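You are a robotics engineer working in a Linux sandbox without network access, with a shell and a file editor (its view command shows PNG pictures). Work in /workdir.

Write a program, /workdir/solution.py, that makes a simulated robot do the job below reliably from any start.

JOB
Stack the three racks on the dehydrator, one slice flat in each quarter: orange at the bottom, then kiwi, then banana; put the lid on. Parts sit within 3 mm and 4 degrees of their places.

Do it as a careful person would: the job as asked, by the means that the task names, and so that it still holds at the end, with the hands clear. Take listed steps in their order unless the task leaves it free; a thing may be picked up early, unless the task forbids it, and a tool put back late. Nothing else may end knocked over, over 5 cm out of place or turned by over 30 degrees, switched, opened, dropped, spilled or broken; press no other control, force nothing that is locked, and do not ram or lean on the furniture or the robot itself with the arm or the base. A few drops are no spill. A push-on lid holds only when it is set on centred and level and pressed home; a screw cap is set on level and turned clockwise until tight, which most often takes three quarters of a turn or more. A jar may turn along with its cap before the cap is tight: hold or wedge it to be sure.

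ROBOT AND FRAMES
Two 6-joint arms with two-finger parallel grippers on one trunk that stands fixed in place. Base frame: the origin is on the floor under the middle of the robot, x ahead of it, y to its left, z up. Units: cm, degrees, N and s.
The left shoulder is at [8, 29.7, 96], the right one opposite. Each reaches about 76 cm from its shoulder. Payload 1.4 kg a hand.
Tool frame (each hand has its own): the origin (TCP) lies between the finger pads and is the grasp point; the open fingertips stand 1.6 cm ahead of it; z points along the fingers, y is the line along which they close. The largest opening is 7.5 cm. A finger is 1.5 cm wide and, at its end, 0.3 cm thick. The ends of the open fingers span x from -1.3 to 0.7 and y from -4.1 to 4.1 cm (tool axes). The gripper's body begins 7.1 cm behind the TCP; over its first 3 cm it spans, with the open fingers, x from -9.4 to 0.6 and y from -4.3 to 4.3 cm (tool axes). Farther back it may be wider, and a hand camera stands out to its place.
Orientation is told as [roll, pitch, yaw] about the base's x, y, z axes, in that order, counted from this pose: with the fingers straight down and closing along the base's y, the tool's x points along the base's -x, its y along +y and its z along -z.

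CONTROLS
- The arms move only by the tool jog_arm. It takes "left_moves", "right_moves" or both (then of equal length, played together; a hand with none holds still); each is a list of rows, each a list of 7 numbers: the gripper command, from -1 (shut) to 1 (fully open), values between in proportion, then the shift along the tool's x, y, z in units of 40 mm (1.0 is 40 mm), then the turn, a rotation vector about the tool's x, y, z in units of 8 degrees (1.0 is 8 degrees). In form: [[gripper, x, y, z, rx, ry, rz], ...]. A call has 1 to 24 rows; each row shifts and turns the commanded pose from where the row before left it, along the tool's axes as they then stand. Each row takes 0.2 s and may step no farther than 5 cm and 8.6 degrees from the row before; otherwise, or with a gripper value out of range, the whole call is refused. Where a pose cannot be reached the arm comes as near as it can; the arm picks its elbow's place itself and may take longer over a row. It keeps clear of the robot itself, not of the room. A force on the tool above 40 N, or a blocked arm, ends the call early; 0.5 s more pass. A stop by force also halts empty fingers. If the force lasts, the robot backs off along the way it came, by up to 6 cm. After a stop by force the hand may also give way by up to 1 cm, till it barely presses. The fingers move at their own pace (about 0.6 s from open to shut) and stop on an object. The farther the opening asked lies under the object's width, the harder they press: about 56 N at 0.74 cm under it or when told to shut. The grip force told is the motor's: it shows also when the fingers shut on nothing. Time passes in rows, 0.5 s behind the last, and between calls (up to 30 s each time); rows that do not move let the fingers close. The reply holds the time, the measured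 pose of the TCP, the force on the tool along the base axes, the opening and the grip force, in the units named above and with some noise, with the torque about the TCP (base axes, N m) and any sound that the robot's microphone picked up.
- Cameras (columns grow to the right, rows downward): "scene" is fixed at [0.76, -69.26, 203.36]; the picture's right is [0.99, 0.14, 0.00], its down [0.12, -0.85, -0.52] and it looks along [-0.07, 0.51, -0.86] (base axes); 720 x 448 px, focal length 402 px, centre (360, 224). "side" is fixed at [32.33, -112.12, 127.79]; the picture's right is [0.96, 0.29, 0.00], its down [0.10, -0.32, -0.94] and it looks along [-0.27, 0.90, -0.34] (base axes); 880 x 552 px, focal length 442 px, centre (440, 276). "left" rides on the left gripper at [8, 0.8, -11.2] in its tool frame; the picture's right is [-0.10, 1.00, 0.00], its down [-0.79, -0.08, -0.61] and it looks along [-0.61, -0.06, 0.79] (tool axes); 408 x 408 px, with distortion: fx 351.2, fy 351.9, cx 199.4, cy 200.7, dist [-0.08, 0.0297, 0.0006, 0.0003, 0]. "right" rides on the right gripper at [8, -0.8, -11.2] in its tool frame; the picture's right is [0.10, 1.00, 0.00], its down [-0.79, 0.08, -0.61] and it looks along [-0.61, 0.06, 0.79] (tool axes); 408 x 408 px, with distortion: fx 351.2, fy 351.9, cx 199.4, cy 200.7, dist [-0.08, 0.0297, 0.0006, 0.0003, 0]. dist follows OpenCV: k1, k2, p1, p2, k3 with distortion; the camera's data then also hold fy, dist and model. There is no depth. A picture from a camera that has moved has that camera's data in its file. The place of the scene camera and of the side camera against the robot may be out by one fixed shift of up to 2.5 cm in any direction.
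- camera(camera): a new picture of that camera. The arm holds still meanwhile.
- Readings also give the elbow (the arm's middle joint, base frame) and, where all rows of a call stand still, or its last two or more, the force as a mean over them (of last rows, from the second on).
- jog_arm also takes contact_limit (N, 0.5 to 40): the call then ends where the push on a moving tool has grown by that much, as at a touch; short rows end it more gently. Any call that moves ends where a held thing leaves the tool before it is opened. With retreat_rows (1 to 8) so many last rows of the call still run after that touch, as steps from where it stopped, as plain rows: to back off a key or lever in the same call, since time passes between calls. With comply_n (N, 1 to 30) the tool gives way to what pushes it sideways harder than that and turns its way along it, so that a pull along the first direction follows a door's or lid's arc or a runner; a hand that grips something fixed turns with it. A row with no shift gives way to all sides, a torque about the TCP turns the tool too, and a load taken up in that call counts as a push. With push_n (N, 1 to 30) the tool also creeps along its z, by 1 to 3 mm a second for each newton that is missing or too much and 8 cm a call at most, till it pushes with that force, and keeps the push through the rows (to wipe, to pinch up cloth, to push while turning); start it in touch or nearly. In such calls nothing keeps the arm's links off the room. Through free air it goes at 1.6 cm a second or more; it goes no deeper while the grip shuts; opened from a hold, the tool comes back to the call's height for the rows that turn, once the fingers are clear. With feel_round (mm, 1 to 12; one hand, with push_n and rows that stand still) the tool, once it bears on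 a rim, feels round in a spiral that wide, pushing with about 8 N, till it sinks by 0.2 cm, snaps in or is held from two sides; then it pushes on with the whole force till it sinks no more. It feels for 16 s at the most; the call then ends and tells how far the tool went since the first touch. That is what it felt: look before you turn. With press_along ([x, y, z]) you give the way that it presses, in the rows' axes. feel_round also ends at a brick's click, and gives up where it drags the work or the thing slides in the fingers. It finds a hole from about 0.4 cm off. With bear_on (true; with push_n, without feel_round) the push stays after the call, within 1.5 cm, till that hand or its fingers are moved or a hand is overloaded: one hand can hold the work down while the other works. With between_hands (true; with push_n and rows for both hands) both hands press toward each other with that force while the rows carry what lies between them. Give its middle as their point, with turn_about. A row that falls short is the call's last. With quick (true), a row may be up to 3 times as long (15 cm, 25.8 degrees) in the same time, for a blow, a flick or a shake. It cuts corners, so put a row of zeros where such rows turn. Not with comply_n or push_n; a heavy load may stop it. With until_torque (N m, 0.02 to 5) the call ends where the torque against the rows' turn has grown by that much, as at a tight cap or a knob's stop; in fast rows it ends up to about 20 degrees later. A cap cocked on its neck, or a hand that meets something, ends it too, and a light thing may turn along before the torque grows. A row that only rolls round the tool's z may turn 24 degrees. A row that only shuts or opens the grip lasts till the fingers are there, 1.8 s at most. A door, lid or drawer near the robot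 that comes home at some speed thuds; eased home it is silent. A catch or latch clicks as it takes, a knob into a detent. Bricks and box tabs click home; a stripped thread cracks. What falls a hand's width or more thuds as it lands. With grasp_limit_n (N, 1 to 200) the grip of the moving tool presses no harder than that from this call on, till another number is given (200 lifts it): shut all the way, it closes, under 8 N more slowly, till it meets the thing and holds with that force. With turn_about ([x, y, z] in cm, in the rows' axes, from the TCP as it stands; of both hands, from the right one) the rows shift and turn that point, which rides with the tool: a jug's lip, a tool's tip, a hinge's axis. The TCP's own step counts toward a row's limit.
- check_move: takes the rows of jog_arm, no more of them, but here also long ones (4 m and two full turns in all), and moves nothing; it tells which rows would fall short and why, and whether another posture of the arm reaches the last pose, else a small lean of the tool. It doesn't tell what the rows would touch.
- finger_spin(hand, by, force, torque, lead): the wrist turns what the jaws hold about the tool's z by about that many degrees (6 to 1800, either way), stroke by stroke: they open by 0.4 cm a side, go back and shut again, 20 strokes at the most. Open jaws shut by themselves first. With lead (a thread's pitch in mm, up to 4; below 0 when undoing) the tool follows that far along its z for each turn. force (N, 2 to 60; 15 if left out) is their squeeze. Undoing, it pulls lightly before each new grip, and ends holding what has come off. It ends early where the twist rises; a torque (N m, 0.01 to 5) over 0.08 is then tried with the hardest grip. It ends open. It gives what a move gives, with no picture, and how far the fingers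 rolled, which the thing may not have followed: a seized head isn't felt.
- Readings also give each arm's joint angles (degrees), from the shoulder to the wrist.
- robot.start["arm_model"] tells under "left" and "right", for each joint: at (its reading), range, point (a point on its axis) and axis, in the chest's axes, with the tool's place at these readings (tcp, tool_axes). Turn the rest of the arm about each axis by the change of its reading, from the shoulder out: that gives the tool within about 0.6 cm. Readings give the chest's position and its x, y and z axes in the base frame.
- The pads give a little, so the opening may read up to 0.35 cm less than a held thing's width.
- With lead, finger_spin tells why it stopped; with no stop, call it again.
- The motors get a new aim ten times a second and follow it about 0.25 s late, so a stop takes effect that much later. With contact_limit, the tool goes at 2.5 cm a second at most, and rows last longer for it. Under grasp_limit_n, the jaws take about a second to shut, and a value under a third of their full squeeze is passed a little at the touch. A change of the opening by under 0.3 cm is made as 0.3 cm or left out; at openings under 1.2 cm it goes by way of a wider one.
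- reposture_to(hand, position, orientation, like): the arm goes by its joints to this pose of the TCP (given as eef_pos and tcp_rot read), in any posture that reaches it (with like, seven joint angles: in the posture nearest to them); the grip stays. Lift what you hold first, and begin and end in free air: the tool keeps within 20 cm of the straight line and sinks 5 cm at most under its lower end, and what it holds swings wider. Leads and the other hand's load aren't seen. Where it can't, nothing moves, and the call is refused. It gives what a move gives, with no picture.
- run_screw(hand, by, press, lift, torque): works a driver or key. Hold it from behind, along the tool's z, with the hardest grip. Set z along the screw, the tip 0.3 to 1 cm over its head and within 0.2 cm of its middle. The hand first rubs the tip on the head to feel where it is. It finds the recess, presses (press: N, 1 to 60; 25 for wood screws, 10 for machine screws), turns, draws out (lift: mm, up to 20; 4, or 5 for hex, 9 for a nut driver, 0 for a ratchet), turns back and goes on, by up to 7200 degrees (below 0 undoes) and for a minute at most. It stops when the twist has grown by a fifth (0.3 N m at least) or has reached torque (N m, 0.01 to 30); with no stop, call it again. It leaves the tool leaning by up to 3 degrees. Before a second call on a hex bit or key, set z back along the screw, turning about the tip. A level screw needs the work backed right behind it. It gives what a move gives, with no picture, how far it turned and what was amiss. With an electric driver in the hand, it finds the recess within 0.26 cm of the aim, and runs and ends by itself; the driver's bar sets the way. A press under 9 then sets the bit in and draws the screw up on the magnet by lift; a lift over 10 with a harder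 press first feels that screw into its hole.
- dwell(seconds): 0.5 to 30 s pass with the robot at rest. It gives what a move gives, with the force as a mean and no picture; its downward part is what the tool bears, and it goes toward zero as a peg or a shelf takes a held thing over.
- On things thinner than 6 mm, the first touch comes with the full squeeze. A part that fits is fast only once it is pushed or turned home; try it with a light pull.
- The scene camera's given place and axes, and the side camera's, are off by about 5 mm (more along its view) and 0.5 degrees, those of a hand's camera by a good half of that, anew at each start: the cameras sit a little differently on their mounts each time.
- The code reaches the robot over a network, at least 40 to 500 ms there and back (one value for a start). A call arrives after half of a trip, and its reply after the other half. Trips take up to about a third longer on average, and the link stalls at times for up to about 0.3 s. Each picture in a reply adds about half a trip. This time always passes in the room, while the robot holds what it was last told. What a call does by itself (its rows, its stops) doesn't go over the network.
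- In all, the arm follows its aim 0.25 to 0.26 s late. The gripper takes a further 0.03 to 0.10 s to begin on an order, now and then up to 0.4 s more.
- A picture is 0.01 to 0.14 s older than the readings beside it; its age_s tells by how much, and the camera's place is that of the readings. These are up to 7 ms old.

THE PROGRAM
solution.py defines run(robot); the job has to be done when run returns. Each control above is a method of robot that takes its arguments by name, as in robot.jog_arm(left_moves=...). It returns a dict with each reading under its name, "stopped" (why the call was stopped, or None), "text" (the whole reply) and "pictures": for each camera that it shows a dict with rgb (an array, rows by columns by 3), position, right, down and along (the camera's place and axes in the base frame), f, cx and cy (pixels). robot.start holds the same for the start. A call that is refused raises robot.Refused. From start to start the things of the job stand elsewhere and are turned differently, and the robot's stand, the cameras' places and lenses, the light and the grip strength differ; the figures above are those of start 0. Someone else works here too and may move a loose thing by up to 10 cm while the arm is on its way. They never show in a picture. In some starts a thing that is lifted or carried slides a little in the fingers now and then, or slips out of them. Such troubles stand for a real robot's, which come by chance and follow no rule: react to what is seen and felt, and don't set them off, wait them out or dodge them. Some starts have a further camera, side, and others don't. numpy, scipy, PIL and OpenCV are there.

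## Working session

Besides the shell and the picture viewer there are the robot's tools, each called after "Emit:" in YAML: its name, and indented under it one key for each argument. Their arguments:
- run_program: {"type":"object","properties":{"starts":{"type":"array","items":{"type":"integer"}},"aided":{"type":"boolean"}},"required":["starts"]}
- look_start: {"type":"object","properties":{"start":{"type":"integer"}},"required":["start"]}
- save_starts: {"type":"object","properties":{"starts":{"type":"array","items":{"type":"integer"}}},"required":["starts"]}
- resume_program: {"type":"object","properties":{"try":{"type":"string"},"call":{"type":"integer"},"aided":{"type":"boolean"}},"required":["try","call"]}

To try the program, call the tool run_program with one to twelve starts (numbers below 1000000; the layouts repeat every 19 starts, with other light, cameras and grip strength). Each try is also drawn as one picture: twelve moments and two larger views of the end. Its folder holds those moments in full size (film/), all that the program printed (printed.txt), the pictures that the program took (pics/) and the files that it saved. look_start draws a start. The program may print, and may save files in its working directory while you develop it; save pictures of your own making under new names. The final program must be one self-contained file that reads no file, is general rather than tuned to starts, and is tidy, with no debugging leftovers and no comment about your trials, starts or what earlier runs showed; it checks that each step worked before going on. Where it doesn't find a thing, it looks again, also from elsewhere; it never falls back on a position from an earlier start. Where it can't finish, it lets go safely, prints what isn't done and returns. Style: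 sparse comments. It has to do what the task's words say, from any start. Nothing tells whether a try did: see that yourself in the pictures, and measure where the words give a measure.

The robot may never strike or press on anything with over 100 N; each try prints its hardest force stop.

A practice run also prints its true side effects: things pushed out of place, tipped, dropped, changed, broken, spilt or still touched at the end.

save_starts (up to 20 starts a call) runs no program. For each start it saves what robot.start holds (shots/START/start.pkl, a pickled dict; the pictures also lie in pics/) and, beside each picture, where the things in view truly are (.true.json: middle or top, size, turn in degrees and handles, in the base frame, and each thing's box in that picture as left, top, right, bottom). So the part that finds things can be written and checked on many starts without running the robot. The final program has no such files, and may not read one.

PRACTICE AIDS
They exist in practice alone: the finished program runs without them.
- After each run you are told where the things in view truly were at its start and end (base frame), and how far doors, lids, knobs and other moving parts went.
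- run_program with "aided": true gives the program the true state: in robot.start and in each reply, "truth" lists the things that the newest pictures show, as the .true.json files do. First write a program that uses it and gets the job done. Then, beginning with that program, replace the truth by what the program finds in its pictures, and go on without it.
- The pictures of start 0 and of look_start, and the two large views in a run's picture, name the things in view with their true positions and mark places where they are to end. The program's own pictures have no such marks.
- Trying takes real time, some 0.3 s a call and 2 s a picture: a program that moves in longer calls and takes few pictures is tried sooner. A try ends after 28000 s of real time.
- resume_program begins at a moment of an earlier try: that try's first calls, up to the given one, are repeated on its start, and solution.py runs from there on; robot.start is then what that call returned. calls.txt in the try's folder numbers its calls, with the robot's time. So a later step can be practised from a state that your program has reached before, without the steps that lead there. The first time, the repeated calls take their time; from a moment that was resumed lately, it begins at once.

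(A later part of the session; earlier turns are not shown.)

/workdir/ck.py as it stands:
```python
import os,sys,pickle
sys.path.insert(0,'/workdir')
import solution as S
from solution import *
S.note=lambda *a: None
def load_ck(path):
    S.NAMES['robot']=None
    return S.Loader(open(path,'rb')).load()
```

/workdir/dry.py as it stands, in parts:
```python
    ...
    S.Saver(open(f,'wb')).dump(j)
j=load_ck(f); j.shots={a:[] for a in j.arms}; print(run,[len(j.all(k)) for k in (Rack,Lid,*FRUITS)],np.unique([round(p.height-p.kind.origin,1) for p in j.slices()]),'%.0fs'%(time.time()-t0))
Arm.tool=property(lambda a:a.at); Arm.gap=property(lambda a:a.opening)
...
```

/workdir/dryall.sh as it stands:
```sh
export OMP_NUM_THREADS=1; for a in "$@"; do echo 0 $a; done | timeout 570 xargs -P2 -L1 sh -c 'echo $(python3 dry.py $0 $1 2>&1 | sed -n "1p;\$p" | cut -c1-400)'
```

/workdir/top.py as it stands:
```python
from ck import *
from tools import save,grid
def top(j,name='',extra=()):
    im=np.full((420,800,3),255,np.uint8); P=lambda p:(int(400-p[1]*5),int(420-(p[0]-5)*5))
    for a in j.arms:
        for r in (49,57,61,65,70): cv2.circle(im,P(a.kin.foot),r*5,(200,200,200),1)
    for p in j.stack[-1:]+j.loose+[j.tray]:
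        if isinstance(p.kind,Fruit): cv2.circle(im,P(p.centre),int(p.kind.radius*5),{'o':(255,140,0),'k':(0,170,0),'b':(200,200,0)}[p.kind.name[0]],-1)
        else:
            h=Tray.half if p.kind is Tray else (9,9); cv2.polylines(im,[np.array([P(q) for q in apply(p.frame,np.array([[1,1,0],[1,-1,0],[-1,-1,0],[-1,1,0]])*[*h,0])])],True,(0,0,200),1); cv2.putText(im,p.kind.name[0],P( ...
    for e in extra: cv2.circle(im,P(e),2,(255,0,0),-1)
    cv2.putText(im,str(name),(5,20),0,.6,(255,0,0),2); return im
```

```bash
cd /workdir && cat src/job.py
```

```text
# ---------------------------------------------------------------- handling the parts

LAYERS = (Rack, None), (Rack, ORANGE), (Rack, KIWI), (Lid, BANANA)


class Job(Table):
    SEATS = {Base: 0.87, Rack: 3.3}

    def __init__(self, robot):
        super().__init__(robot)
        self.bays, self.base_leeway, self.tolerance = [], 3.6, dict.fromkeys(FRUITS, 0.18)

    # -- picking up

    def glimpse(self, part, view):
        """Whether a picture shows a part; what it shows is taken in."""
        before = part.sighting
        if isinstance(part.kind, Fruit):
            self.observe(view, part.centre.copy(), 12, keep=part)
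        else:
            fit = self.sight(part, view, 11)
            if fit:
                self.update(part, fit)
        return part.sighting is not before

    def revisit(self, part, arm):
        """Looks for a part from farther off, and forgets it if it is not there."""
        for away, turned in ((22, 0), (28, 25), (20, -25)):
            self.face(arm, part.centre, away, turned=turned)
            if self.glimpse(part, arm.look()):
                return True
        self.forget(part)
        self.hints.append((part.kind, part.centre))
        return False

    def forget(self, part):
        self.calibration.release(part)
        self.loose = [place for place in self.loose if place is not part]

    def approach(self, arm, part, hover, opening):
        """Goes to a pose near a part and makes sure that the part is still where it was."""
        planned, arm.opening = part.frame.copy(), opening
        self.go(arm, hover)
        at_hand = self.glimpse(part, arm.look())
        found = at_hand or self.revisit(part, arm)
        at_hand or note("unseen", part.kind.name)
        (far, angle), soft = distance(planned, part.frame), isinstance(part.kind, Fruit)
        if not found or far > (2.2 if soft else 1.0) or angle > 6:
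            if soft and self.tray and not self.over_stack(planned[:3, 3]):
                self.review_tray()
            raise Trouble(f"the {part.kind.name} lies elsewhere")
        if not at_hand or far > 1.0:
            arm.opening = opening
            self.go(arm, part.frame @ inv(planned) @ hover)
            self.glimpse(part, arm.look())

    def close_on(self, arm, kind):
        if not isinstance(kind, Fruit):
            # Jaws that start to shut from close by meet the part gently.
            arm.grip(kind.width + kind.ease, Arm.UNLIMITED)
            arm.grip(kind.width - kind.bite, kind.squeeze)
            return arm.holds()
        for deeper in (0, 0.12):
            arm.pinch(kind.width + kind.ease - deeper)
            if arm.holds():
                return True
            arm.grip(kind.width + 0.8)
        return False

    def take(self, move):
        arm, part, kind, opening = move.arm, move.part, move.part.kind, opening_for(move.part.kind, move.cramped)
        grasp = grasp_on(kind, np.eye(4), move.yaw, move.lean)
        self.approach(arm, part, backed(part.frame @ grasp, RUN_IN), opening)
        frame = part.likely
        goal = frame @ grasp
        self.mishaps.append(goal)
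        note("seen", kind.name, twist_between(part.frame, part.seen), check(part.seen, kind))
        if self.room(part, move.cramped and self.tray).way_in(arm, part.frame @ grasp, opening) < 0.1 or arm.margin(goal) < 0:
            raise Trouble(f"the hand cannot get at the {kind.name}")
        if self.room(part).clearance(arm, part.frame @ grasp, opening) < 0:
            # Close to the rim of the tray, only the upper edge of a slice can be gripped.
            goal = shifted(goal, (-0.5 - kind.hold) * UP)
        arm.reach(backed(goal, 1.8), 0.2)
        arm.reach(goal, 0.12, step=0.6)
        note("at grasp", twist_between(arm.tool, goal), "lag", arm.lag, "F", arm.reply[f"{arm.hand}_ft_force"])
        held = inv(arm.tool) @ frame @ pose(turn(move.yaw if isinstance(kind, Fruit) else 0))
        held[1, 3] -= apply(held, kind.hold * UP)[1]
        arm.held = part, held
        if not self.close_on(arm, kind):
            arm.held = None
            arm.grip(max(opening, arm.gap + 0.3))
            arm.move(backed(goal, 4))
            raise Trouble(f"the fingers missed the {kind.name}")
        if not isinstance(kind, Fruit) and part.height == kind.origin and tilt(part.frame) < 3:
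            self.bays.append(Place(kind, part.frame))
        self.forget(part)
        if arm.move(shifted(goal, 1.5 * UP), step=0.8) and (not arm.holds() or arm.move(shifted(goal, 1.5 * UP))):
            raise Trouble(f"the {kind.name} could not be lifted")
        if not arm.holds():
            self.measure_load(arm, arm.look())

    # -- putting down

    def measure_load(self, arm, view):
        """Finds how the part now sits in the fingers."""
        part, held = arm.held
        guess, soft = arm.tool @ held, isinstance(part.kind, Fruit)
        if soft:
            fit = part.kind.measure(view, guess, arm.gap)
        else:
            fit = part.kind.measure(view, guess)
            fit = fit and fit.turned_toward(heading(guess[:3, 0]), part.kind.period)
        off = distance(guess, fit.frame)[0] if fit else math.inf
        note("load", *((fit.share, fit.count, twist_between(guess, fit.frame)) if fit else ("none",)), check(fit.frame if fit else guess, part.kind), arm.reply[f"{arm.hand}_grasp_force"])
        if not (soft and off < 1 or arm.holds()):
            raise Trouble(f"the {part.kind.name} slipped out")
        if off < 2:
            seen = arm.mount @ fit.local
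            if soft:
                # A slice's distance from the camera is less sure than its bearing, and it swings level as it is set down.
                ray = seen[:3, 3] - arm.mount[:3, 3]
                ray /= np.linalg.norm(ray)
                seen = shifted(seen, -0.5 * ray * np.clip((seen - held)[:3, 3] @ ray, -0.3, 0.3))
                seen = pose(held[:3, :3], seen[:3, 3] + (held - seen)[:3, 2] * 0.4 * (distance(seen, held)[1] > 5))
            arm.held = part, seen

    def put_yaw(self, arm, target):
        room, held = self.room(), inv(arm.held[1])
        yaws = range(0, 360, 5 if isinstance(target.kind, Fruit) else 90)
        worth, yaw = max((merit(room, arm, target.frame @ pose(turn(yaw)) @ held, target.opening, target.hover), yaw) for yaw in yaws)
        if not np.isfinite(worth):
            raise Trouble(f"the {target.kind.name} cannot be put down as it is held")
        return pose(turn(yaw))

    def put(self, arm, target):
        spin = self.put_yaw(arm, target)
        (self.lay if isinstance(target.kind, Fruit) else self.seat)(arm, target, spin)
        part, held = arm.held
        part.height, part.sighting, part.in_rack, part.fixes = target.place().height, None, None, 0
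        part.put(arm.tool @ held)
        if isinstance(part.kind, Fruit):
            part.put(pose(None, target.centre))
            part.in_rack = target.local[:3, 3] if target.exact else None
        self.loose.append(part)
        arm.held = None
        arm.grip(target.opening)
        arm.move(shifted(arm.tool, (target.hover + 0.5) * UP), step=1.5, rest=1)

    def lay(self, arm, target, spin):
        part, frame = arm.held[0], target.frame
        hover = shifted(frame @ spin @ inv(arm.held[1]), target.hover * UP)
        # The hand keeps on in one direction, so that the play of its joints is the same for the picture and the laying.
        bearing = heading(target.centre - arm.kin.foot)
        lead = turn(bearing) @ [-0.6, math.copysign(0.8, wrap(heading(part.centre - arm.kin.foot) - bearing)), 0]
        self.go(arm, shifted(hover, (2.5 * lead + UP) * target.exact))
        arm.move(shifted(hover, lead * target.exact), step=0.6, rest=1)
        view = arm.look()
        self.measure_load(arm, view)
        view.hide_slice(part.kind, arm.tool @ arm.held[1])
        before = target.centre
        if self.observe(view, before, 10) and target.exact:
            frame = levelled(self.top.seen @ target.local)
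        note("rack", frame is not target.frame and twist_between(target.frame, frame))
        if apart(before, target.centre) > 1 or not Planner(self).is_free(target, part, 0):
            raise Trouble(f"the place for the {part.kind.name} has changed")
        goal = frame @ spin @ inv(arm.held[1])
        arm.reach(shifted(goal, (target.hover - 0.5) * UP), 0.3, step=0.6)
        arm.reach(shifted(goal, 0.7 * UP), 0.15)
        arm.reach(shifted(goal, 0.15 * UP), 0.1, step=0.4)
        for _ in range(2 if target.exact else 0):
            miss = self.sight_over(arm, target)
            if not 0.08 < np.linalg.norm(miss) < 0.7:
                break
            goal = shifted(goal, (arm.tool - goal)[:3, 3] * [1, 1, 0] - miss)
            arm.reach(shifted(goal, 0.15 * UP), 0.06)
        note("at put", twist_between(arm.tool, goal), "F", arm.reply[f"{arm.hand}_ft_force"], told_near(arm.tool @ arm.held[1], target.kind))

    def sight_over(self, arm, target):
        """How far a held slice is to the side of its place, if one picture shows both."""
        view = arm.look()
        self.measure_load(arm, view)
        held = arm.tool @ arm.held[1]
        view.hide_slice(target.kind, held)
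        rack = self.sight(self.top, view, 0)
        note("low", rack and rack.count, rack and (held - rack.frame @ target.local)[:3, 3] * 10)
        return (held - rack.frame @ target.local)[:3, 3] * [1, 1, 0] if rack else np.zeros(3)

    def seat(self, arm, target, spin):
        self.go(arm, shifted(target.frame @ spin @ inv(arm.held[1]), target.hover * UP))
        self.measure_load(arm, arm.look())
        goal = target.frame @ spin @ inv(arm.held[1])
        arm.reach(shifted(goal, 1.3 * UP), 0.12)
        for limit in (6, 12, 18):
            if not arm.move(shifted(goal, 0.2 * UP), step=0.25, rest=1, contact_limit=limit):
                break
        if target.exact and arm.tool[2, 3] < goal[2, 3] + 0.45:
            arm.reach(shifted(goal, 0.2 * UP), 0.08)
        note("lower", twist_between(goal, arm.tool), arm.tool[2, 3] - goal[2, 3], "F", arm.reply[f"{arm.hand}_ft_force"])
        arm.move(shifted(goal, -(0.1 if target.exact else 0.4) * UP), step=0.2, rest=1, contact_limit=6)
        note("lower", twist_between(goal, arm.tool), arm.tool[2, 3] - goal[2, 3], "F", arm.reply[f"{arm.hand}_ft_force"])
        self.measure_load(arm, arm.look())
        if target.exact and not self.sits(arm.tool @ arm.held[1], target.frame):
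            raise Trouble(f"the {target.kind.name} did not go down")
        if target.exact and self.top.kind is Base:
            self.draw_base(arm)

    def draw_base(self, arm):
        """Slides the dehydrator a little closer, by the rack just set on it, if its far quarters are hard to reach."""
        base, planner = self.top, Planner(self)
        shifts = [self.inward(point, 59, 0, self.base_leeway) for point in apply(base.frame, Rack.quarters)]
        wanted, ways = np.linalg.norm(shifts, axis=1).max(), [turn(heading(sum(shifts)) + aside)[:, 0] for aside in range(-45, 46, 15)]
        shift = max((way * planner.free_run(base, way, wanted) for way in ways), key=lambda shift: shift @ sum(shifts))
        if np.linalg.norm(shift) > 1.4:
            note("PULL base", shift, base.centre, told_near(base.frame, Base))
            start = arm.tool
            arm.haul(shift)
            shift = (arm.tool - start)[:3, 3] * [1, 1, 0]
            self.base_leeway = max(self.base_leeway - np.linalg.norm(shift), 0)
            self.calibration.release(base)
            base.sighting, base.frame = None, shifted(base.frame, shift)
            self.measure_load(arm, arm.look())
            note("drawn", shift, base.centre, told_near(base.frame, Base))

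    def carry(self, move):
        note("MOVE", move.part.kind.name, move.arm.hand, move.merit, "lean", move.lean, move.part.centre, "to", move.target.centre, "cramped" * move.cramped, move.target.exact)
        self.take(move)
        self.put(move.arm, move.target)
        self.mishaps.pop()

    def recover(self):
        """Frees the hands after a step that failed."""
        for arm in self.arms:
            if arm.held and arm.holds():
                part = arm.held[0]
                try:
                    arm.move(shifted(arm.tool, 2 * UP))
                    self.put(arm, Target(part.kind, part, np.eye(4), exact=False))
                except Trouble:
                    if arm.holds():
                        arm.move(pose(arm.tool[:3, :3], [*arm.tool[:2, 3], self.height + 1.5]), step=0.5, contact_limit=8)
            if arm.held:
                note("lost", arm.held[0].kind.name, arm.tool[:3, 3])
                part, held = arm.held
                self.hints += [(part.kind, point) for point in np.linspace(part.centre, (arm.tool @ held)[:3, 3], 4)]
                arm.held = None
                arm.grip(min(arm.gap + 1.5, Arm.OPEN))
            if self.room().clearance(arm, arm.tool) < 2:
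                arm.move(shifted(arm.tool, 3 * UP))

    def persist(self, step):
        """Repeats a step until it says that its work is done."""
        failures = 0
        for _ in range(45):
            try:
                if step():
                    return
                failures = 0
            except Trouble as trouble:
                note("TROUBLE", trouble)
                self.recover()
                failures += 1
                if failures == 9:
                    raise
        raise Trouble("too many tries failed")

    def account_for(self, kind, count, least):
        """Looks where parts were lost while some of a kind are missing, and everywhere if too few are left."""
        points = {tuple(np.round(point[:2] / 8)): point for lost, point in self.hints if lost is kind}
        self.hints = [hint for hint in self.hints if hint[0] is not kind]
        for (away, turned), point in itertools.product(((26, 0), (32, 30), (26, -30)), reversed(points.values())):
            if len(self.all(kind)) < count:
                point = np.array([*point[:2], self.top.centre[2] if self.over_stack(point) else self.height + 1])
                arm = self.nearer_arm(point)
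                self.face(arm, point, away, turned=turned)
                if isinstance(kind, Fruit):
                    self.observe(arm.look(), point, 18)
                else:
                    self.gather(kind, [arm.look()])
        self.search(kind, least)
        if len(self.all(kind)) < least:
            raise Trouble(f"no {kind.name} was found")

    # -- the racks and the lid

    def draw_closer(self, pull):
        arm, part, planned = pull.arm, pull.part, pull.part.centre.copy()
        note("PULL", part.kind.name, part.centre, (pull.end - pull.start)[:3, 3], tilt(pose(pull.start[:3, :3] @ FINGERS_DOWN)))
        self.approach(arm, part, shifted(backed(pull.start, 3), 3 * UP), CLAW)
        start, end = (shifted(tool, part.likely[:3, 3] - planned) for tool in (pull.start, pull.end))
        way = (end - start)[:3, 3] * [1, 1, 0] / apart(start[:3, 3], end[:3, 3])
        if part.kind is not Lid:
            arm.reach(shifted(start, 2.2 * UP), 0.3)
            arm.reach(start, 0.2)
            arm.move(end, step=0.8, rest=1, contact_limit=20)
        else:
            press = pose(rot([0, math.radians(4), 0]), [1.9, 0, 0.3])
            arm.reach(shifted(start, 0.5 * UP), 0.2)
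            arm.move(start, start @ press, end @ press, step=0.5, rest=1)
        note("pulled", arm.tool[:3, 3] - start[:3, 3], arm.reply[f"{arm.hand}_ft_force"])
        self.calibration.release(part)
        part.sighting, part.frame = None, shifted(part.frame, (arm.tool - start)[:3, 3] * [0.9, 0.9, 0])
        free = shifted(arm.tool, -0.6 * way * (part.kind is not Lid))
        arm.move(free, shifted(free, 3.5 * UP), step=1.5)
        self.revisit(part, arm)
        note("drawn", part.centre - planned)

    def inward(self, point, easy, least, most):
        """The shift that brings a point within `easy` of the nearer arm."""
        foot = self.nearer_arm(point).kin.foot
        return turn(heading(foot - point))[:, 0] * np.clip(apart(foot, point) - easy, least, most)

    def sits(self, frame, seat):
        """Whether a part in this pose has sunk into its seat all round."""
        rim = apply(inv(seat) @ frame, circle(HALF, 0, 4))
        note("sits", rim.mean(axis=0), rim[:, 2], told_near(frame, Rack), told_near(self.stack[0].frame, Base))
        return rim[:, 2].max() < 0.45 and np.linalg.norm(rim.mean(axis=0)) < 0.7

    def toward_axis(self):
        """A small shift from the middle of the top rack that keeps the stack plumb over the dehydrator."""
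        lowest = next((place for place in self.stack if place.sighting), self.top)
        offset = apply(inv(self.top.frame), lowest.centre) * [1, 1, 0]
        return np.clip(offset, -0.1, 0.1) * (np.linalg.norm(offset) < 0.6)

    def add(self, kind, fruit):
        """One step toward the next rack or the lid, over a rack that is full of a fruit. True once it sits."""
        if not any(self.over_stack(part.centre, 14) for part in self.all(kind)):
            if not fruit:
                self.check_top()
            elif not self.fill(fruit):
                return False
        self.account_for(kind, 4 - len(self.stack) if kind is Rack else 1, 1)
        rise = self.SEATS[self.top.kind] + kind.origin - Rack.origin
        seat, planner = Target(kind, self.top, pose(None, rise * UP + self.toward_axis())), Planner(self)
        parts = sorted(self.all(kind), key=lambda part: apart(self.left.kin.foot, part.centre))
        for part in parts:
            if self.over_stack(part.centre, 14):
                if not self.revisit(part, self.left):
                    return False
                if self.sits(part.seen, self.top.seen @ seat.local):
                    self.loose = [place for place in self.loose if not self.over_stack(place.centre)]
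                    self.stack.append(part)
                    return True
                parts = [part]
                break
        stops = [Target(kind, bay, pose(None, UP * (kind.origin - bay.height)), exact=False) for bay in self.bays]
        if self.tray and kind is Lid:
            play = np.maximum(Tray.half - HALF - 2, 0)
            stops += [Target(kind, self.tray, pose(None, [*share * play, kind.origin + Tray.floor]), exact=False) for share in (-1, 0, 1)]
        if self.over_stack(parts[0].centre, 14):
            move = planner.relay(parts[0], stops, [seat]) or planner.move(parts[0], seat)
        else:
            move = best(planner.move(part, seat) for part in parts)
            if not move and kind is Lid:
                move = planner.relay(parts[0], stops, [seat])
        if move:
            self.carry(move)
            if move.target is not seat:
                self.revisit(move.part, self.nearer_arm(move.part.centre))
            return False
        pull = best(planner.pull(part, self.inward(part.centre, 56 if kind is Rack else 62, 5.5, 17.5)) for part in parts)
        if not pull:
            raise Trouble(f"the {kind.name} is out of reach")
        self.draw_closer(pull)
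        return False

    # -- the slices

    def stops(self, fruit, support, spots, spacing):
        """Those spots on a support that are free and lie best for both arms, as places to hand a slice over."""
        points = apply(support.frame, spots)

        def distances(point):
            return np.linalg.norm((points - point)[:, :2], axis=1)

        cost = sum(np.maximum(distances(arm.kin.foot) - easy, 0) ** 2 for arm, easy in ((self.left, 45), (self.right, 56)))
        cost[self.room(support).elbow_room(points - fruit.origin * UP) < fruit.radius + spacing / 2] = math.inf
        stops = []
        while len(stops) < 6 and np.isfinite(cost).any():
            stops.append(Target(fruit, support, pose(None, spots[cost.argmin()]), exact=False))
            cost[distances(stops[-1].centre) < spacing] = math.inf
        return stops

    def tray_stops(self, fruit):
        spans = [np.linspace(-half, half, round(4 * half)) for half in Tray.half - fruit.radius - 1.4]
        spots = np.array([[x, y, Tray.floor + fruit.origin] for x in spans[0] for y in spans[1]])
        return self.stops(fruit, self.tray, spots, 2) if self.tray else []

    def table_stops(self, fruit):
        """The table is sure to lie between the things that have stood on it."""
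        feet = [apply(place.frame, shell(place.kind)) for place in (self.top, self.tray, *self.bays) if place]
        hull = cv2.convexHull(np.vstack(feet)[:, :2].astype(np.float32))
        spots = [[x, y, fruit.origin] for x in range(15, 70) for y in range(-35, 36)
                 if cv2.pointPolygonTest(hull, (x, y), True) > fruit.radius]
        return self.stops(fruit, Place(Tray, pose(None, self.height * UP)), np.array(spots), 3)

    def fill(self, fruit):
        """One step toward a full top rack. True once each quarter has its slice, flat in its middle."""
        middles = Rack.quarters + fruit.origin * UP + self.toward_axis() / 2
        quarters = [Target(fruit, self.top, pose(None, middle)) for middle in middles]

        def laid(within):
            return {quarter: part for quarter in quarters for part in self.all(fruit)
                    if np.linalg.norm(part.centre - quarter.centre) < within and tilt(part.seen) < 6}

        done = laid(1.0)
        if len(done) == 4:
            self.check_top()
            note("FINAL", *[(part.centre - quarter.centre)[:2] * 10 for quarter, part in laid(1.0).items()])
            done = laid(self.tolerance[fruit])
            if len(done) == 4:
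                self.tolerance[fruit] = max(self.tolerance[fruit], 0.25)
                return True
            self.tolerance[fruit] = min(self.tolerance[fruit] + 0.015, 0.3)
        self.account_for(fruit, 4, len(done) + 1)
        planner = Planner(self)
        empty = [quarter for quarter in quarters if quarter not in done]
        parts = [part for part in self.all(fruit) if part not in done.values()]
        strays = [part for part in parts if self.over_stack(part.centre)]
        if strays:
            move = best(planner.move(part, quarter) for part in strays for quarter in empty)
        else:
            moves = [[planner.move(part, quarter) for quarter in empty] for part in parts]
            scores = np.array([[move.merit if move else -5 for move in row] for row in moves]).reshape(len(parts), len(empty))
            move = best(moves[i][j] for i, j in zip(*optimize.linear_sum_assignment(-scores)))
        for enough, find_stops, planner in ((3, self.tray_stops, planner), (2.4, self.table_stops, planner),
                                            (-5, self.tray_stops, Planner(self, cramped=True))):
            if not move or move.merit < enough and not strays:
                stops = find_stops(fruit)
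                move = best([move, *(planner.relay(part, stops, empty) for part in strays or parts)])
        if not move:
            for part in parts:
                self.revisit(part, self.nearer_arm(part.centre))
            raise Trouble(f"no {fruit.name} slice can be brought to its quarter")
        self.carry(move)
        if not self.glimpse(move.part, move.arm.look()):
            note("unseen after put")
            self.revisit(move.part, move.arm)
        note("laid", (move.part.centre - move.target.centre) * 10, "true", true_offset(move.part.frame, fruit), move.part.fixes)
        return False

    def do(self):
        self.survey()
        for kind, fruit in LAYERS:
            self.persist(functools.partial(self.add, kind, fruit))
```

```bash
cd /workdir && sed -i 's/^j=load_ck(f); j.shots/j=load_ck(f); j.tolerance=dict.fromkeys(FRUITS,.18); j.shots/' dry.py && bash dryall.sh 0 1 2 3 4 5 6 7
```

```text
(0, 1) [3, 1, 4, 4, 4] [0.5] 0s rL12(7.5) oL32(6.0) oL24(5.7) oL36(4.9) oL28(4.2) [5 5 5 5] rL28(6.2) kL24(7.1) kL24(7.0) kL28(6.7) kL4(6.7) [7 6 7 6] PULLr rL28(7.0) bL12(8.0) bL12(7.9) bL20(7.7) bL24(7.6) [8 8 8 8] PULLl lR48s(6.6) lL16(7.6) 43s
(0, 0) [3, 1, 4, 4, 4] [-0. 0.5] 0s rL12(7.3) oL28(6.4) oL32(5.5) oL24(4.1) oR44s(4.8) oL24(5.8) [5 5 4 5] rL28(6.3) kL24(7.1) kL28(7.0) kL8(6.9) kL32(5.9) [7 6 6 7] PULLr rL28(6.9) bL24(7.6) bL28(7.2) bL12(6.7) bL12(6.6) [8 7 8 8] PULLl lL56s(5.9) lL20(7.4) 47s
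(0, 2) [3, 1, 4, 4, 4] [0.5] 0s rL12(7.6) oL28(6.1) oL24(6.0) oL32(5.1) oL0(4.9) [5 4 6 5] rL4(7.4) kL4(7.4) kL24(7.3) kL24(6.9) kL12(6.8) [7 7 6 6] rL12(7.2) bL12(7.9) bL12(7.9) bL12(7.9) bL16(7.7) [8 8 8 8] lL56T9,80(6.6) lL12(8.0) 41s
(0, 3) [3, 1, 4, 4, 4] [0.5] 0s rL28(7.2) oR32(3.5) oL36(2.9) oR40(2.5) oR20s(3.2) oL36(4.2) [4 5 3 3] rL28(6.9) kL24(6.2) kL36(5.5) kR28(4.5) kR12s(4.7) kL28(5.7) [5 6 6 4] rL40(3.5) bL20(7.5) bL32(6.0) bL40(4.0) bR32s(5.6) bL28(7.4) [7 6 5 7] lR52s(4.7) lL36(5.7) 65s
(0, 4) [3, 1, 4, 4, 3] [0.5] 0s rL20(7.4) oL28(6.6) oL28(6.5) oL24(5.9) oL4(4.1) [5 5 4 5] PULLr rL28(6.5) kL4(7.1) kL28(7.0) kL24(7.0) kL36(4.8) [6 6 6 7] PULLr rL28(6.6) bL12(8.0) bL12(7.9) bL24(7.5) TROUBLE no banana was found 39s
(0, 5) [3, 1, 4, 4, 4] [-0. 0.5] 0s rL16(7.7) oL28(6.8) oL28(6.1) oL20(6.1) oL0(5.8) [6 4 4 5] PULLr rL28(6.8) kL4(7.4) kL12(7.0) kL28(7.0) kL12(6.9) [7 6 7 6] PULLr rL28(7.3) bL12(7.9) bL12(7.9) bL12(7.8) bL16(7.8) [8 8 8 8] lL28(6.2) 41s
(0, 6) [3, 1, 4, 4, 4] [0.5] 0s rL20(7.5) oL36(5.0) oR36s(4.7) oL32(5.7) oR32s(4.3) oL32(5.3) oR32s(4.0) oL32(5.0) [5 5 4 4] rL20(7.1) kL28(6.9) kL20(6.4) kL36(5.8) kR20s(5.7) kL28(6.7) [6 6 7 6] PULLr rL28(7.1) bL12(7.7) bL20(7.7) bL28(6.9) bL36(5.3) [7 8 7 7] PULLl lR56s(6.0) lL28(7.2) 62s
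(0, 7) [3, 1, 4, 4, 4] [-0. 0.5] 0s rL16(7.3) oL32(5.5) oL32(5.3) oL32(3.4) oR32s(4.8) oL24(5.8) [5 4 5 4] rL36(5.3) kL24(7.0) kL28(6.6) kL32(6.2) kL8(5.3) [6 6 6 6] PULLr rL28(6.9) bL16(7.9) bL28(6.9) bL28(6.8) bL8(5.0) [8 7 7 8] lR52s(6.2) lL28(7.2) 41s
```

```bash
cd /workdir && cat src/table.py src/dbg.py
```

```text
# ---------------------------------------------------------------- knowing where things are

class Table:
    """What the robot knows about the table, and the looking that keeps it up to date."""

    USUAL_HEIGHTS = (74, 78, 70, 82, 66)
    NEAR, FAR = np.array([29, 25, 0]), np.array([47, 23, 17])

    def __init__(self, robot):
        self.left, self.right = self.arms = [Arm(robot, hand) for hand in ("left", "right")]
        self.calibration = Calibration(self.arms, float(self.USUAL_HEIGHTS[0]))
        self.stack, self.loose, self.hints, self.mishaps, self.tray = [], [], [], [], None
        self.shots = {arm: [(robot.start["pictures"][arm.hand], arm.read, arm.gap)] for arm in self.arms}
        self.given_mounts = {arm: arm.mount for arm in self.arms}
        for arm in self.arms:
            self.find_mount(arm)

    @property
    def height(self):
        return self.calibration.table

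    @property
    def top(self):
        return self.stack[-1]

    def all(self, kind):
        return [place for place in self.loose if place.kind is kind]

    def slices(self):
        return [place for place in self.loose if isinstance(place.kind, Fruit)]

    def room(self, *without):
        places = self.stack[-1:] + self.loose + [self.tray]
        return Room([place for place in places if place and place not in without], self.height)

    def over_stack(self, point, half=HALF):
        return np.abs(apply(inv(self.top.frame), point)[:2]).max() < half

    def find_mount(self, arm):
        mount, share = find_mount([shot[0] for shot in self.shots[arm]], self.given_mounts[arm], Arm.OPEN)
        note("mount", arm.hand, share, mount[:3, 3] - self.given_mounts[arm][:3, 3])
        if share > 0.4:
            arm.mount = mount

    # -- moving about

    def station(self, arm, swivel, out, up, lean):
        return pose(turn(swivel), arm.kin.foot * [1, 1, 0]) @ tool_pose((out, 0, self.height + up), 0, lean)

    def park(self, arm):
        goal = self.station(arm, 50 if arm is self.left else -50, 27, 25, 0)
        if distance(arm.tool, goal)[0] > 4:
            self.travel(arm, self.room().route(arm, goal))

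    def travel(self, arm, path):
        """Follows a route, feeling its way where it passes close to things."""
        room, arm.lag = self.room(), np.zeros(6)
        grip = {} if arm.held else {"grasp_limit_n": Arm.UNLIMITED}
        for tight, stretch in itertools.groupby(path, lambda tool: room.clearance(arm, tool) < 1.5):
            if arm.move(*stretch, step=3.3, rest=1, **grip, **({"contact_limit": 20} if tight else {})):
                raise Trouble(f"the {arm.hand} arm was stopped on its way")
        arm.aim = between(arm.aim, arm.read, 0.3)

    def go(self, arm, goal):
        path = self.room().route(arm, goal)
        self.park(self.right if arm is self.left else self.left)
        self.travel(arm, path)

    def face(self, arm, point, away, **how):
        """Brings a hand's camera to look at a point."""
        room, arm.opening = self.room(), Arm.OPEN
        for tool in itertools.islice(room.viewpoints(arm, point, away, **how), 6):
            try:
                path = room.route(arm, tool)
            except Trouble:
                continue
            self.park(self.right if arm is self.left else self.left)
            return self.travel(arm, path)
        raise Trouble(f"the {arm.hand} camera finds no view")

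    def nearer_arm(self, point):
        return min(self.arms, key=lambda arm: apart(arm.kin.foot, point))

    # -- measuring the square parts

    def sight(self, place, view, within=3.0):
        """Measures a part near where it is thought to be."""
        def guesses():
            yield place.seen
            for _, frame in spot(place.kind, view, place.centre, within)[:4]:
                yield frame

        view = copy.copy(view)
        for other in self.slices():
            if apart(other.centre, place.centre) < 13 and other.centre[2] > place.centre[2]:
                view.hide_slice(other.kind, other.seen)
        others = [other for other in self.all(place.kind) + self.stack if other is not place and other.kind is place.kind]
        for guess in guesses():
            fit = place.kind.measure(view, guess)
            if (fit and abs(fit.frame[2, 3] - place.centre[2]) < (7 if place.kind is Base else 2.5)
                    and all(np.linalg.norm((other.centre - fit.frame[:3, 3]) / [5, 5, 1.6]) > 1 for other in others)):
                return fit.turned_toward(place.yaw, 90)
        return None

    def learn(self, place, fit):
        place.sighting = fit.view.arm, fit.view.read, fit.local
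        self.calibration.add(place, fit)
        self.arrange_slices()

    def update(self, place, fit):
        """Takes in a sighting of a part that may lie on something else."""
        if tilt(fit.frame) < 3 and abs(fit.frame[2, 3] - self.height - place.height) < 0.8:
            return self.learn(place, fit)
        self.calibration.release(place)
        place.sighting, place.frame = (fit.view.arm, fit.view.read, fit.local), fit.frame
        note("askew", place.kind.name, fit.frame[:3, 3], tilt(fit.frame))

    def observe(self, view, centre, half, keep=None):
        """Updates the slices round a point and what they lie on. Gives the fit of the top of the stack, if any."""
        fit = self.over_stack(centre) and self.sight(self.top, view, 11)
        if fit:
            self.learn(self.top, fit)
        else:
            self.trace_tray(view)
        self.notice_slices(view, centre, half, keep=keep, rack=fit)
        return fit

    def check_top(self):
        """Measures the top of the stack, from elsewhere too until it and each slice in it have shown."""
        before, fit = {place: place.fixes for place in self.slices()}, None
        for away, turned, slant in ((24, 0, 0), (30, 25, 10), (20, -25, 15), (26, -10, -10)):
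            self.face(self.left, self.top.centre, away, turned=turned, slant=slant)
            fit = self.observe(self.left.look(), self.top.centre, HALF + 2) or fit
            unseen = [place for place in self.slices() if self.over_stack(place.centre) and place.fixes <= before.get(place, 0)]
            if fit and not unseen:
                return
        if not fit:
            raise Trouble(f"the {self.top.kind.name} on top cannot be seen")
        note("forget unseen", *(place.centre for place in unseen))
        self.loose = [place for place in self.loose if place not in unseen]

    # -- the first survey

    def sweep(self, arm, swivels, ring):
        arm.opening = Arm.OPEN
        for swivel in swivels:
            self.go(arm, self.station(arm, swivel, *ring))
            self.shots[arm].append(arm.shoot())
            yield arm.view(*self.shots[arm][-1])

    def spread(self, view, height):
        """The middle of the patch of table that a picture shows."""
        return np.array([*(view.frame[:3, 3] + 30 * view.frame[:3, 2])[:2], self.height + height])

    def find_base(self):
        views = itertools.chain((arm.view(*self.shots[arm][0]) for arm in self.arms),
                                self.sweep(self.left, (-25, 0, 25, 50, -50), (33, 25, 8)),
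                                self.sweep(self.right, (25, 0, -25), (33, 25, 8)))
        for view in views:
            for height in self.USUAL_HEIGHTS:
                centre = self.spread(view, Base.origin + height - self.height)
                for _, guess in spot(Base, view, centre, 28, least=0.45)[:2]:
                    fit = Base.measure(view, guess)
                    if fit and tilt(fit.frame) < 12:
                        self.calibration.table = fit.frame[2, 3] - Base.origin
                        self.stack = [Place(Base, fit.frame)]
                        return self.learn(self.stack[0], fit)
        raise Trouble("the dehydrator was not found")

    def calibrate(self, arm, count):
        base, good = self.stack[0], 0
        for away, turned, slant in ((27, 0, 0), (22, 35, 10), (30, -35, 20), (20, 0, 25), (32, 15, 0), (25, -15, 30)):
            self.face(arm, base.centre, away, turned=turned, slant=slant)
            self.shots[arm].append(arm.shoot())
            fit = self.sight(base, arm.view(*self.shots[arm][-1]), 11)
            note("base", arm.hand, *((fit.share, fit.count, twist_between(base.frame, fit.frame)) if fit else ()))
            if fit:
                good += 1
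                arm.cast = arm.cast * Base.cast(fit) ** (count / 4 / good)
                self.learn(base, fit)
            if good == count:
                break
        if not good:
            raise Trouble(f"the {arm.hand} camera cannot measure the dehydrator")
        self.find_mount(arm)
        self.calibration.solve()

    def is_free(self, point):
        """Whether a square part could stand there, within reach and clear of the known ones."""
        squares = [place for place in self.stack[-1:] + self.loose if not isinstance(place.kind, Fruit)]
        return (apart(self.nearer_arm(point).kin.foot, point) < 88
                and all(apart(place.centre, point) > 16 for place in squares))

    def gather(self, kind, views):
        """Finds parts of a kind in wide views. Gives the points that these leave in doubt, the likeliest first."""
        fits, doubtful = [], []
        for view in views:
            for score, guess in spot(kind, view, self.spread(view, kind.origin + 0.1), 30, least=0.33)[:4]:
                fit = self.is_free(guess[:3, 3]) and kind.measure(view, guess)
                if fit and tilt(fit.frame) < 6 and abs(fit.frame[2, 3] - guess[2, 3]) < 2.5:
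                    fits.append(fit)
                else:
                    doubtful.append((score, guess[:3, 3]))
        for fit in sorted(fits, key=lambda fit: -fit.count * fit.share):
            if self.is_free(fit.frame[:3, 3]):
                note("found", kind.name, fit.share, fit.count, fit.frame[:3, 3], tilt(fit.frame))
                self.loose.append(Place(kind, fit.frame))
                self.learn(self.loose[-1], fit)
        return [point for _, point in sorted(doubtful, key=lambda entry: -entry[0])]

    def collect(self, kind, count, views):
        """Gathers parts from wide views, and looks straight at doubtful points while some are missing."""
        tried = []
        for point in self.gather(kind, views):
            if len(self.all(kind)) < count and len(tried) < 5 and self.is_free(point) and all(apart(point, t) > 6 for t in tried):
                tried.append(point)
                arm = self.nearer_arm(point)
                share = np.clip((apart(arm.kin.foot, point) - 38) / 25, 0, 1.25)
                note("doubt", kind.name, point)
                self.gather(kind, self.sweep(arm, [heading(point - arm.kin.foot)], self.NEAR + share * (self.FAR - self.NEAR)))

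    def scan(self, arm, shift=0):
        swivels = (np.arange(-25, 80, 25) if arm is self.left else np.arange(25, -30, -25)) + shift
        return [*self.sweep(arm, swivels, self.FAR), *self.sweep(arm, swivels[::-1], self.NEAR)]

    def search(self, kind, count):
        """Sweeps the table again, from other places than before, until enough parts of a kind are known."""
        for arm, shift in ((self.left, 12), (self.right, -12), (self.left, -30), (self.right, 20)):
            if len(self.all(kind)) >= count:
                return
            views = self.scan(arm, shift)
            if isinstance(kind, Fruit):
                for view in views:
                    self.notice_slices(view, self.spread(view, 0), 26, forget=False)
            else:
                self.collect(kind, count, views)

    def survey(self):
        self.find_base()
        for arm, count in zip(itertools.cycle(self.arms), (4, 4, 1, 2, 2, 2, 2)):
            if not self.calibration.ties_arms(self.top):
                self.calibrate(arm, count)
        self.collect(Rack, 3, self.scan(self.left))
        self.collect(Lid, 1, self.scan(self.right) + [self.left.view(*shot) for shot in self.shots[self.left]])
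        views = [arm.view(*shot) for arm in self.arms for shot in self.shots[arm]]
        self.find_tray(views)
        for view in views:
            self.notice_slices(view, self.spread(view, 0), 26, forget=False)

    # -- the tray and the slices

    def find_tray(self, views):
        frame = spot_tray(views, np.array([*self.top.centre[:2], self.height]), 60)
        if frame is not None:
            self.tray = Place(Tray, frame)
            for view in views:
                self.trace_tray(view)
            note("tray", self.tray.centre, self.tray.yaw, twist_between(frame, self.tray.frame))

    def trace_tray(self, view):
        if self.tray:
            self.tray.frame[2, 3] = self.height
            fit = Tray.measure(view, self.tray.frame)
            if fit:
                self.tray.put(fit.frame)

    def review_tray(self):
        """Finds the tray and what lies on it anew."""
        former, views = self.tray, []
        for point in apply(former.frame, [[x, 0, 1] for x in (-13, 13, 0)]):
            arm = self.nearer_arm(former.centre)
            self.face(arm, point, 32)
            views.append(arm.look())
        self.find_tray(views)
        if apart(former.centre, self.tray.centre) > 1:
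            carried = [place for place in self.slices() if (abs(apply(inv(former.frame), place.centre)) < [*Tray.half, 4]).all()]
            self.loose = [place for place in self.loose if place not in carried]
        for view in views:
            self.notice_slices(view, self.tray.centre, 22)

    def arrange_slices(self):
        for place in self.slices():
            if place.in_rack is None:
                place.frame[:3, 3] = *place.seen[:2, 3], self.height + place.height
            else:
                place.frame[:3, 3] = apply(self.top.frame, place.in_rack)

    def slices_in(self, fruit, view, centre, half):
        """Measures the slices of a fruit on the table, the tray and the top rack. Gives their fits and heights."""
        eye, room, guesses, found = view.frame[:3, 3], Room([self.top], self.height), [], []
        in_rack = self.top.kind is Rack and self.over_stack(centre, HALF + half)
        for floor in (Tray.floor, self.top.height) if in_rack else (Tray.floor,):
            for _, guess in spot_slices(fruit, view, np.array([*centre[:2], self.height + floor + fruit.origin]), half):
                around = view.colours(apply(guess, circle(fruit.radius + 1.0, -fruit.origin)))
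                bare = floor == Tray.floor and Tray.colour(around / 255).sum() < 0.25 * len(around)
                if self.over_stack(guess[:3, 3]) == (floor > Tray.floor):
                    guesses.append(shifted(guess, -UP * floor * bare))
        for guess in guesses + [place.frame.copy() for place in self.all(fruit) if view.shows(place.centre[None])]:
            point, away = guess[:3, 3], np.linalg.norm(guess[:3, 3] - eye)
            if away > 48 or room.hides(eye, point) or any(apart(point, other) < 1.4 * fruit.radius for other in found):
                continue
            fit = fruit.measure(view, guess)
            rise = fit.frame[2, 3] - point[2] if fit else math.inf
            if abs(rise) < 2.5:
                found.append(fit.frame[:3, 3])
                propped = away < 30 and rise > (0 if tilt(fit.frame) > 6 else 0.035 * away)
                yield fit, point[2] - self.height + rise * propped

    def must_show(self, place, view):
        """Whether a slice could not be missed in a picture."""
        eye, radius = view.frame[:3, 3], place.kind.radius
        away = np.linalg.norm(eye - place.centre)
        return (away < min(40, 2.1 * (eye[2] - place.centre[2])) and view.shows(apply(place.frame, circle(radius + 0.5, 0)))
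                and not Room([self.top], self.height).hides(eye, place.centre, 0.6 * radius))

    def notice_slices(self, view, centre, half, forget=True, keep=None, rack=None):
        """Updates the loose slices from a picture; `rack` is the fit of the top rack in it."""
        for fruit in FRUITS:
            missed = [place for place in self.all(fruit) if forget and place is not keep
                      and abs(place.centre - centre)[:2].max() < half - 1 and self.must_show(place, view)]
            for fit, height in self.slices_in(fruit, view, centre, half):
                point = np.array([*fit.frame[:2, 3], self.height + height])
                twins = [place for place in self.all(fruit) if np.linalg.norm(place.centre - point) < 1.4 * fruit.radius]
                place = twins[0] if twins else Place(fruit, pose(None, point))
                if not twins:
                    self.loose.append(place)
                if forget or not place.sighting or np.linalg.norm(fit.eye) < np.linalg.norm(place.sighting[2][:3, 3]):
                    place.sighting, place.height = (view.arm, view.read, fit.local), height
                if rack and self.over_stack(point):
                    place.fix(on_ray(rack.eye, (inv(rack.local) @ fit.local)[:3, 3], height - self.top.height + 0.025))
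                elif not twins or apart(point, place.centre) > 0.6:
                    place.in_rack = None
                missed = [other for other in missed if other is not place]
            for place in missed:
                note("forget", fruit.name, place.centre)
            self.hints += [(fruit, place.centre) for place in missed]
            self.loose = [place for place in self.loose if place not in missed]
        self.arrange_slices()


import pickle, traceback
LOG, MEAS, THINGS = [], [], []
CLOCK = [0.0, 0, 0]
np.set_printoptions(precision=2, suppress=True, linewidth=200)

def note(*a):
    out = []
    for x in a:
        if isinstance(x, np.ndarray) and x.shape == (6,): x = np.concatenate([x[:3] * 10, np.degrees(x[3:])]).round(1)
        out.append('%.2f' % x if isinstance(x, (float, np.floating)) else str(x))
    open('notes.txt', 'a').write('[%d %.0f p%d] ' % (CLOCK[1], CLOCK[0], CLOCK[2] - 1) + ' '.join(out) + '\n')

class Spy:
    def __init__(self, robot):
        self.r = robot; self.start = robot.start; self.Refused = robot.Refused; LOG.append(('start', {}, robot.start))
    def __getattr__(self, name):
        def call(**kw):
            r = getattr(self.r, name)(**kw); CLOCK[1] += 1; CLOCK[0] = r.get('time', CLOCK[0]); kept = r
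            if name == 'camera':
                p = r['pictures'][kw['camera']]; cv2.imwrite('p%d.png' % CLOCK[2], np.asarray(p['rgb'])[..., ::-1])
                kept = {**r, 'pictures': {kw['camera']: {**p, 'rgb': 'p%d.png' % CLOCK[2]}}}
            LOG.append((name, kw, kept))
            if r.get('stopped') and 'as much as was asked' not in r['stopped']: note('STOP', r['stopped'])
            sound = [l for l in r.get('text', '').split('\n') if 'sound' in l or 'hear' in l or 'microphone' in l]
            if sound: note('SOUND', *sound)
            if name == 'camera': CLOCK[2] += 1
            return r
        return call

def dump():
    pickle.dump(LOG, open('log.pkl', 'wb')); pickle.dump(MEAS, open('meas.pkl', 'wb'))

def truth_near(frame, kind):
    name = 'base' if kind is Base else 'lid' if kind is Lid else kind.name
    ts = [t for t in LOG[-1][2].get('truth', []) if name in t['name']]
    return min(ts, key=lambda t: np.linalg.norm(np.array(t['centre']) - frame[:3, 3]), default=None)

def told_near(frame, kind):
    t = truth_near(frame, kind)
    return t and 'T%s %d t%d' % (t['centre'], t['yaw'] % 90, t['tilt'])

def check(frame, kind):
    t = truth_near(frame, kind)
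    return t and 'err%s t%d' % (((frame[:3, 3] - [*t['centre'][:2], (t['foot_top_z'][0] + t['foot_top_z'][1] - t['size'][2]) / 2 + kind.origin]) * 10).round(), t['tilt'])

def true_offset(frame, kind):
    t, r = truth_near(frame, kind), truth_near(frame, Rack)
    return t and r and ((turn(-r['yaw']) @ (np.array(t['centre']) - r['centre']))[:2], t['tilt'], round(t['foot_top_z'][0] - r['foot_top_z'][0], 1))

def spy_measure(owner, kind_of):
    inner = owner.__dict__['measure']; inner = getattr(inner, '__func__', inner)
    def measure(self, view, guess, *a, **k):
        fit = inner(self, view, guess, *a, **k)
        MEAS.append(dict(kind=self.name, pic=CLOCK[2] - 1, frame=view.frame, guess=guess, free=np.packbits(view.free), cast=getattr(view, 'arm').cast, kw=k, sig=float(view.gray[:9, :9].sum()),
                         fit=fit and (fit.frame, fit.share, fit.count, getattr(fit, 'lead', None))))
        return fit
    owner.measure = measure if owner is Fruit else classmethod(measure)
for _k in (Rack, Lid, Fruit): spy_measure(_k, None)

import io
NAMES = dict(Base=Base, Rack=Rack, Lid=Lid, Tray=Tray, Place=Place, Arm=Arm, Calibration=Calibration, Kinematics=Kinematics, Job=Job, ORANGE=ORANGE, KIWI=KIWI, BANANA=BANANA)
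class Saver(pickle.Pickler):
    def persistent_id(self, o):
        if isinstance(o, Spy): return 'robot'
        return next((k for k, v in NAMES.items() if v is o), None)
class Loader(pickle.Unpickler):
    def persistent_load(self, k): return NAMES[k]
def checkpoint(job):
    shots, job.shots = job.shots, {a: [] for a in job.arms}
    Saver(open('ck%d.pkl' % CLOCK[1], 'wb')).dump(job); job.shots = shots; note('ck')
_persist = Job.persist
def persist(self, step, *a, **k):
    def both(): checkpoint(self); return step()
    return _persist(self, both, *a, **k)
Job.persist = persist
RESUME, EXP = None, None

def run(robot):
    robot = NAMES['robot'] = Spy(robot)
    try:
        job = Loader(open(RESUME, 'rb')).load() if RESUME else Job(robot)
        try:
            if EXP: EXP(job)
            elif RESUME:
                CLOCK[1] = int(RESUME.split('ck')[-1][:-4])
                for kind, fruit in LAYERS[len(job.stack) - 1:]: job.persist(functools.partial(job.add, kind, fruit))
            else: job.do()
            note('DONE')
        except Trouble as t:
            note('GAVE UP', t); print('gave up', t)
        for arm in job.arms: job.park(arm)
    except Exception:
        note(traceback.format_exc()); print(traceback.format_exc()[-300:])
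    finally:
        dump()
```

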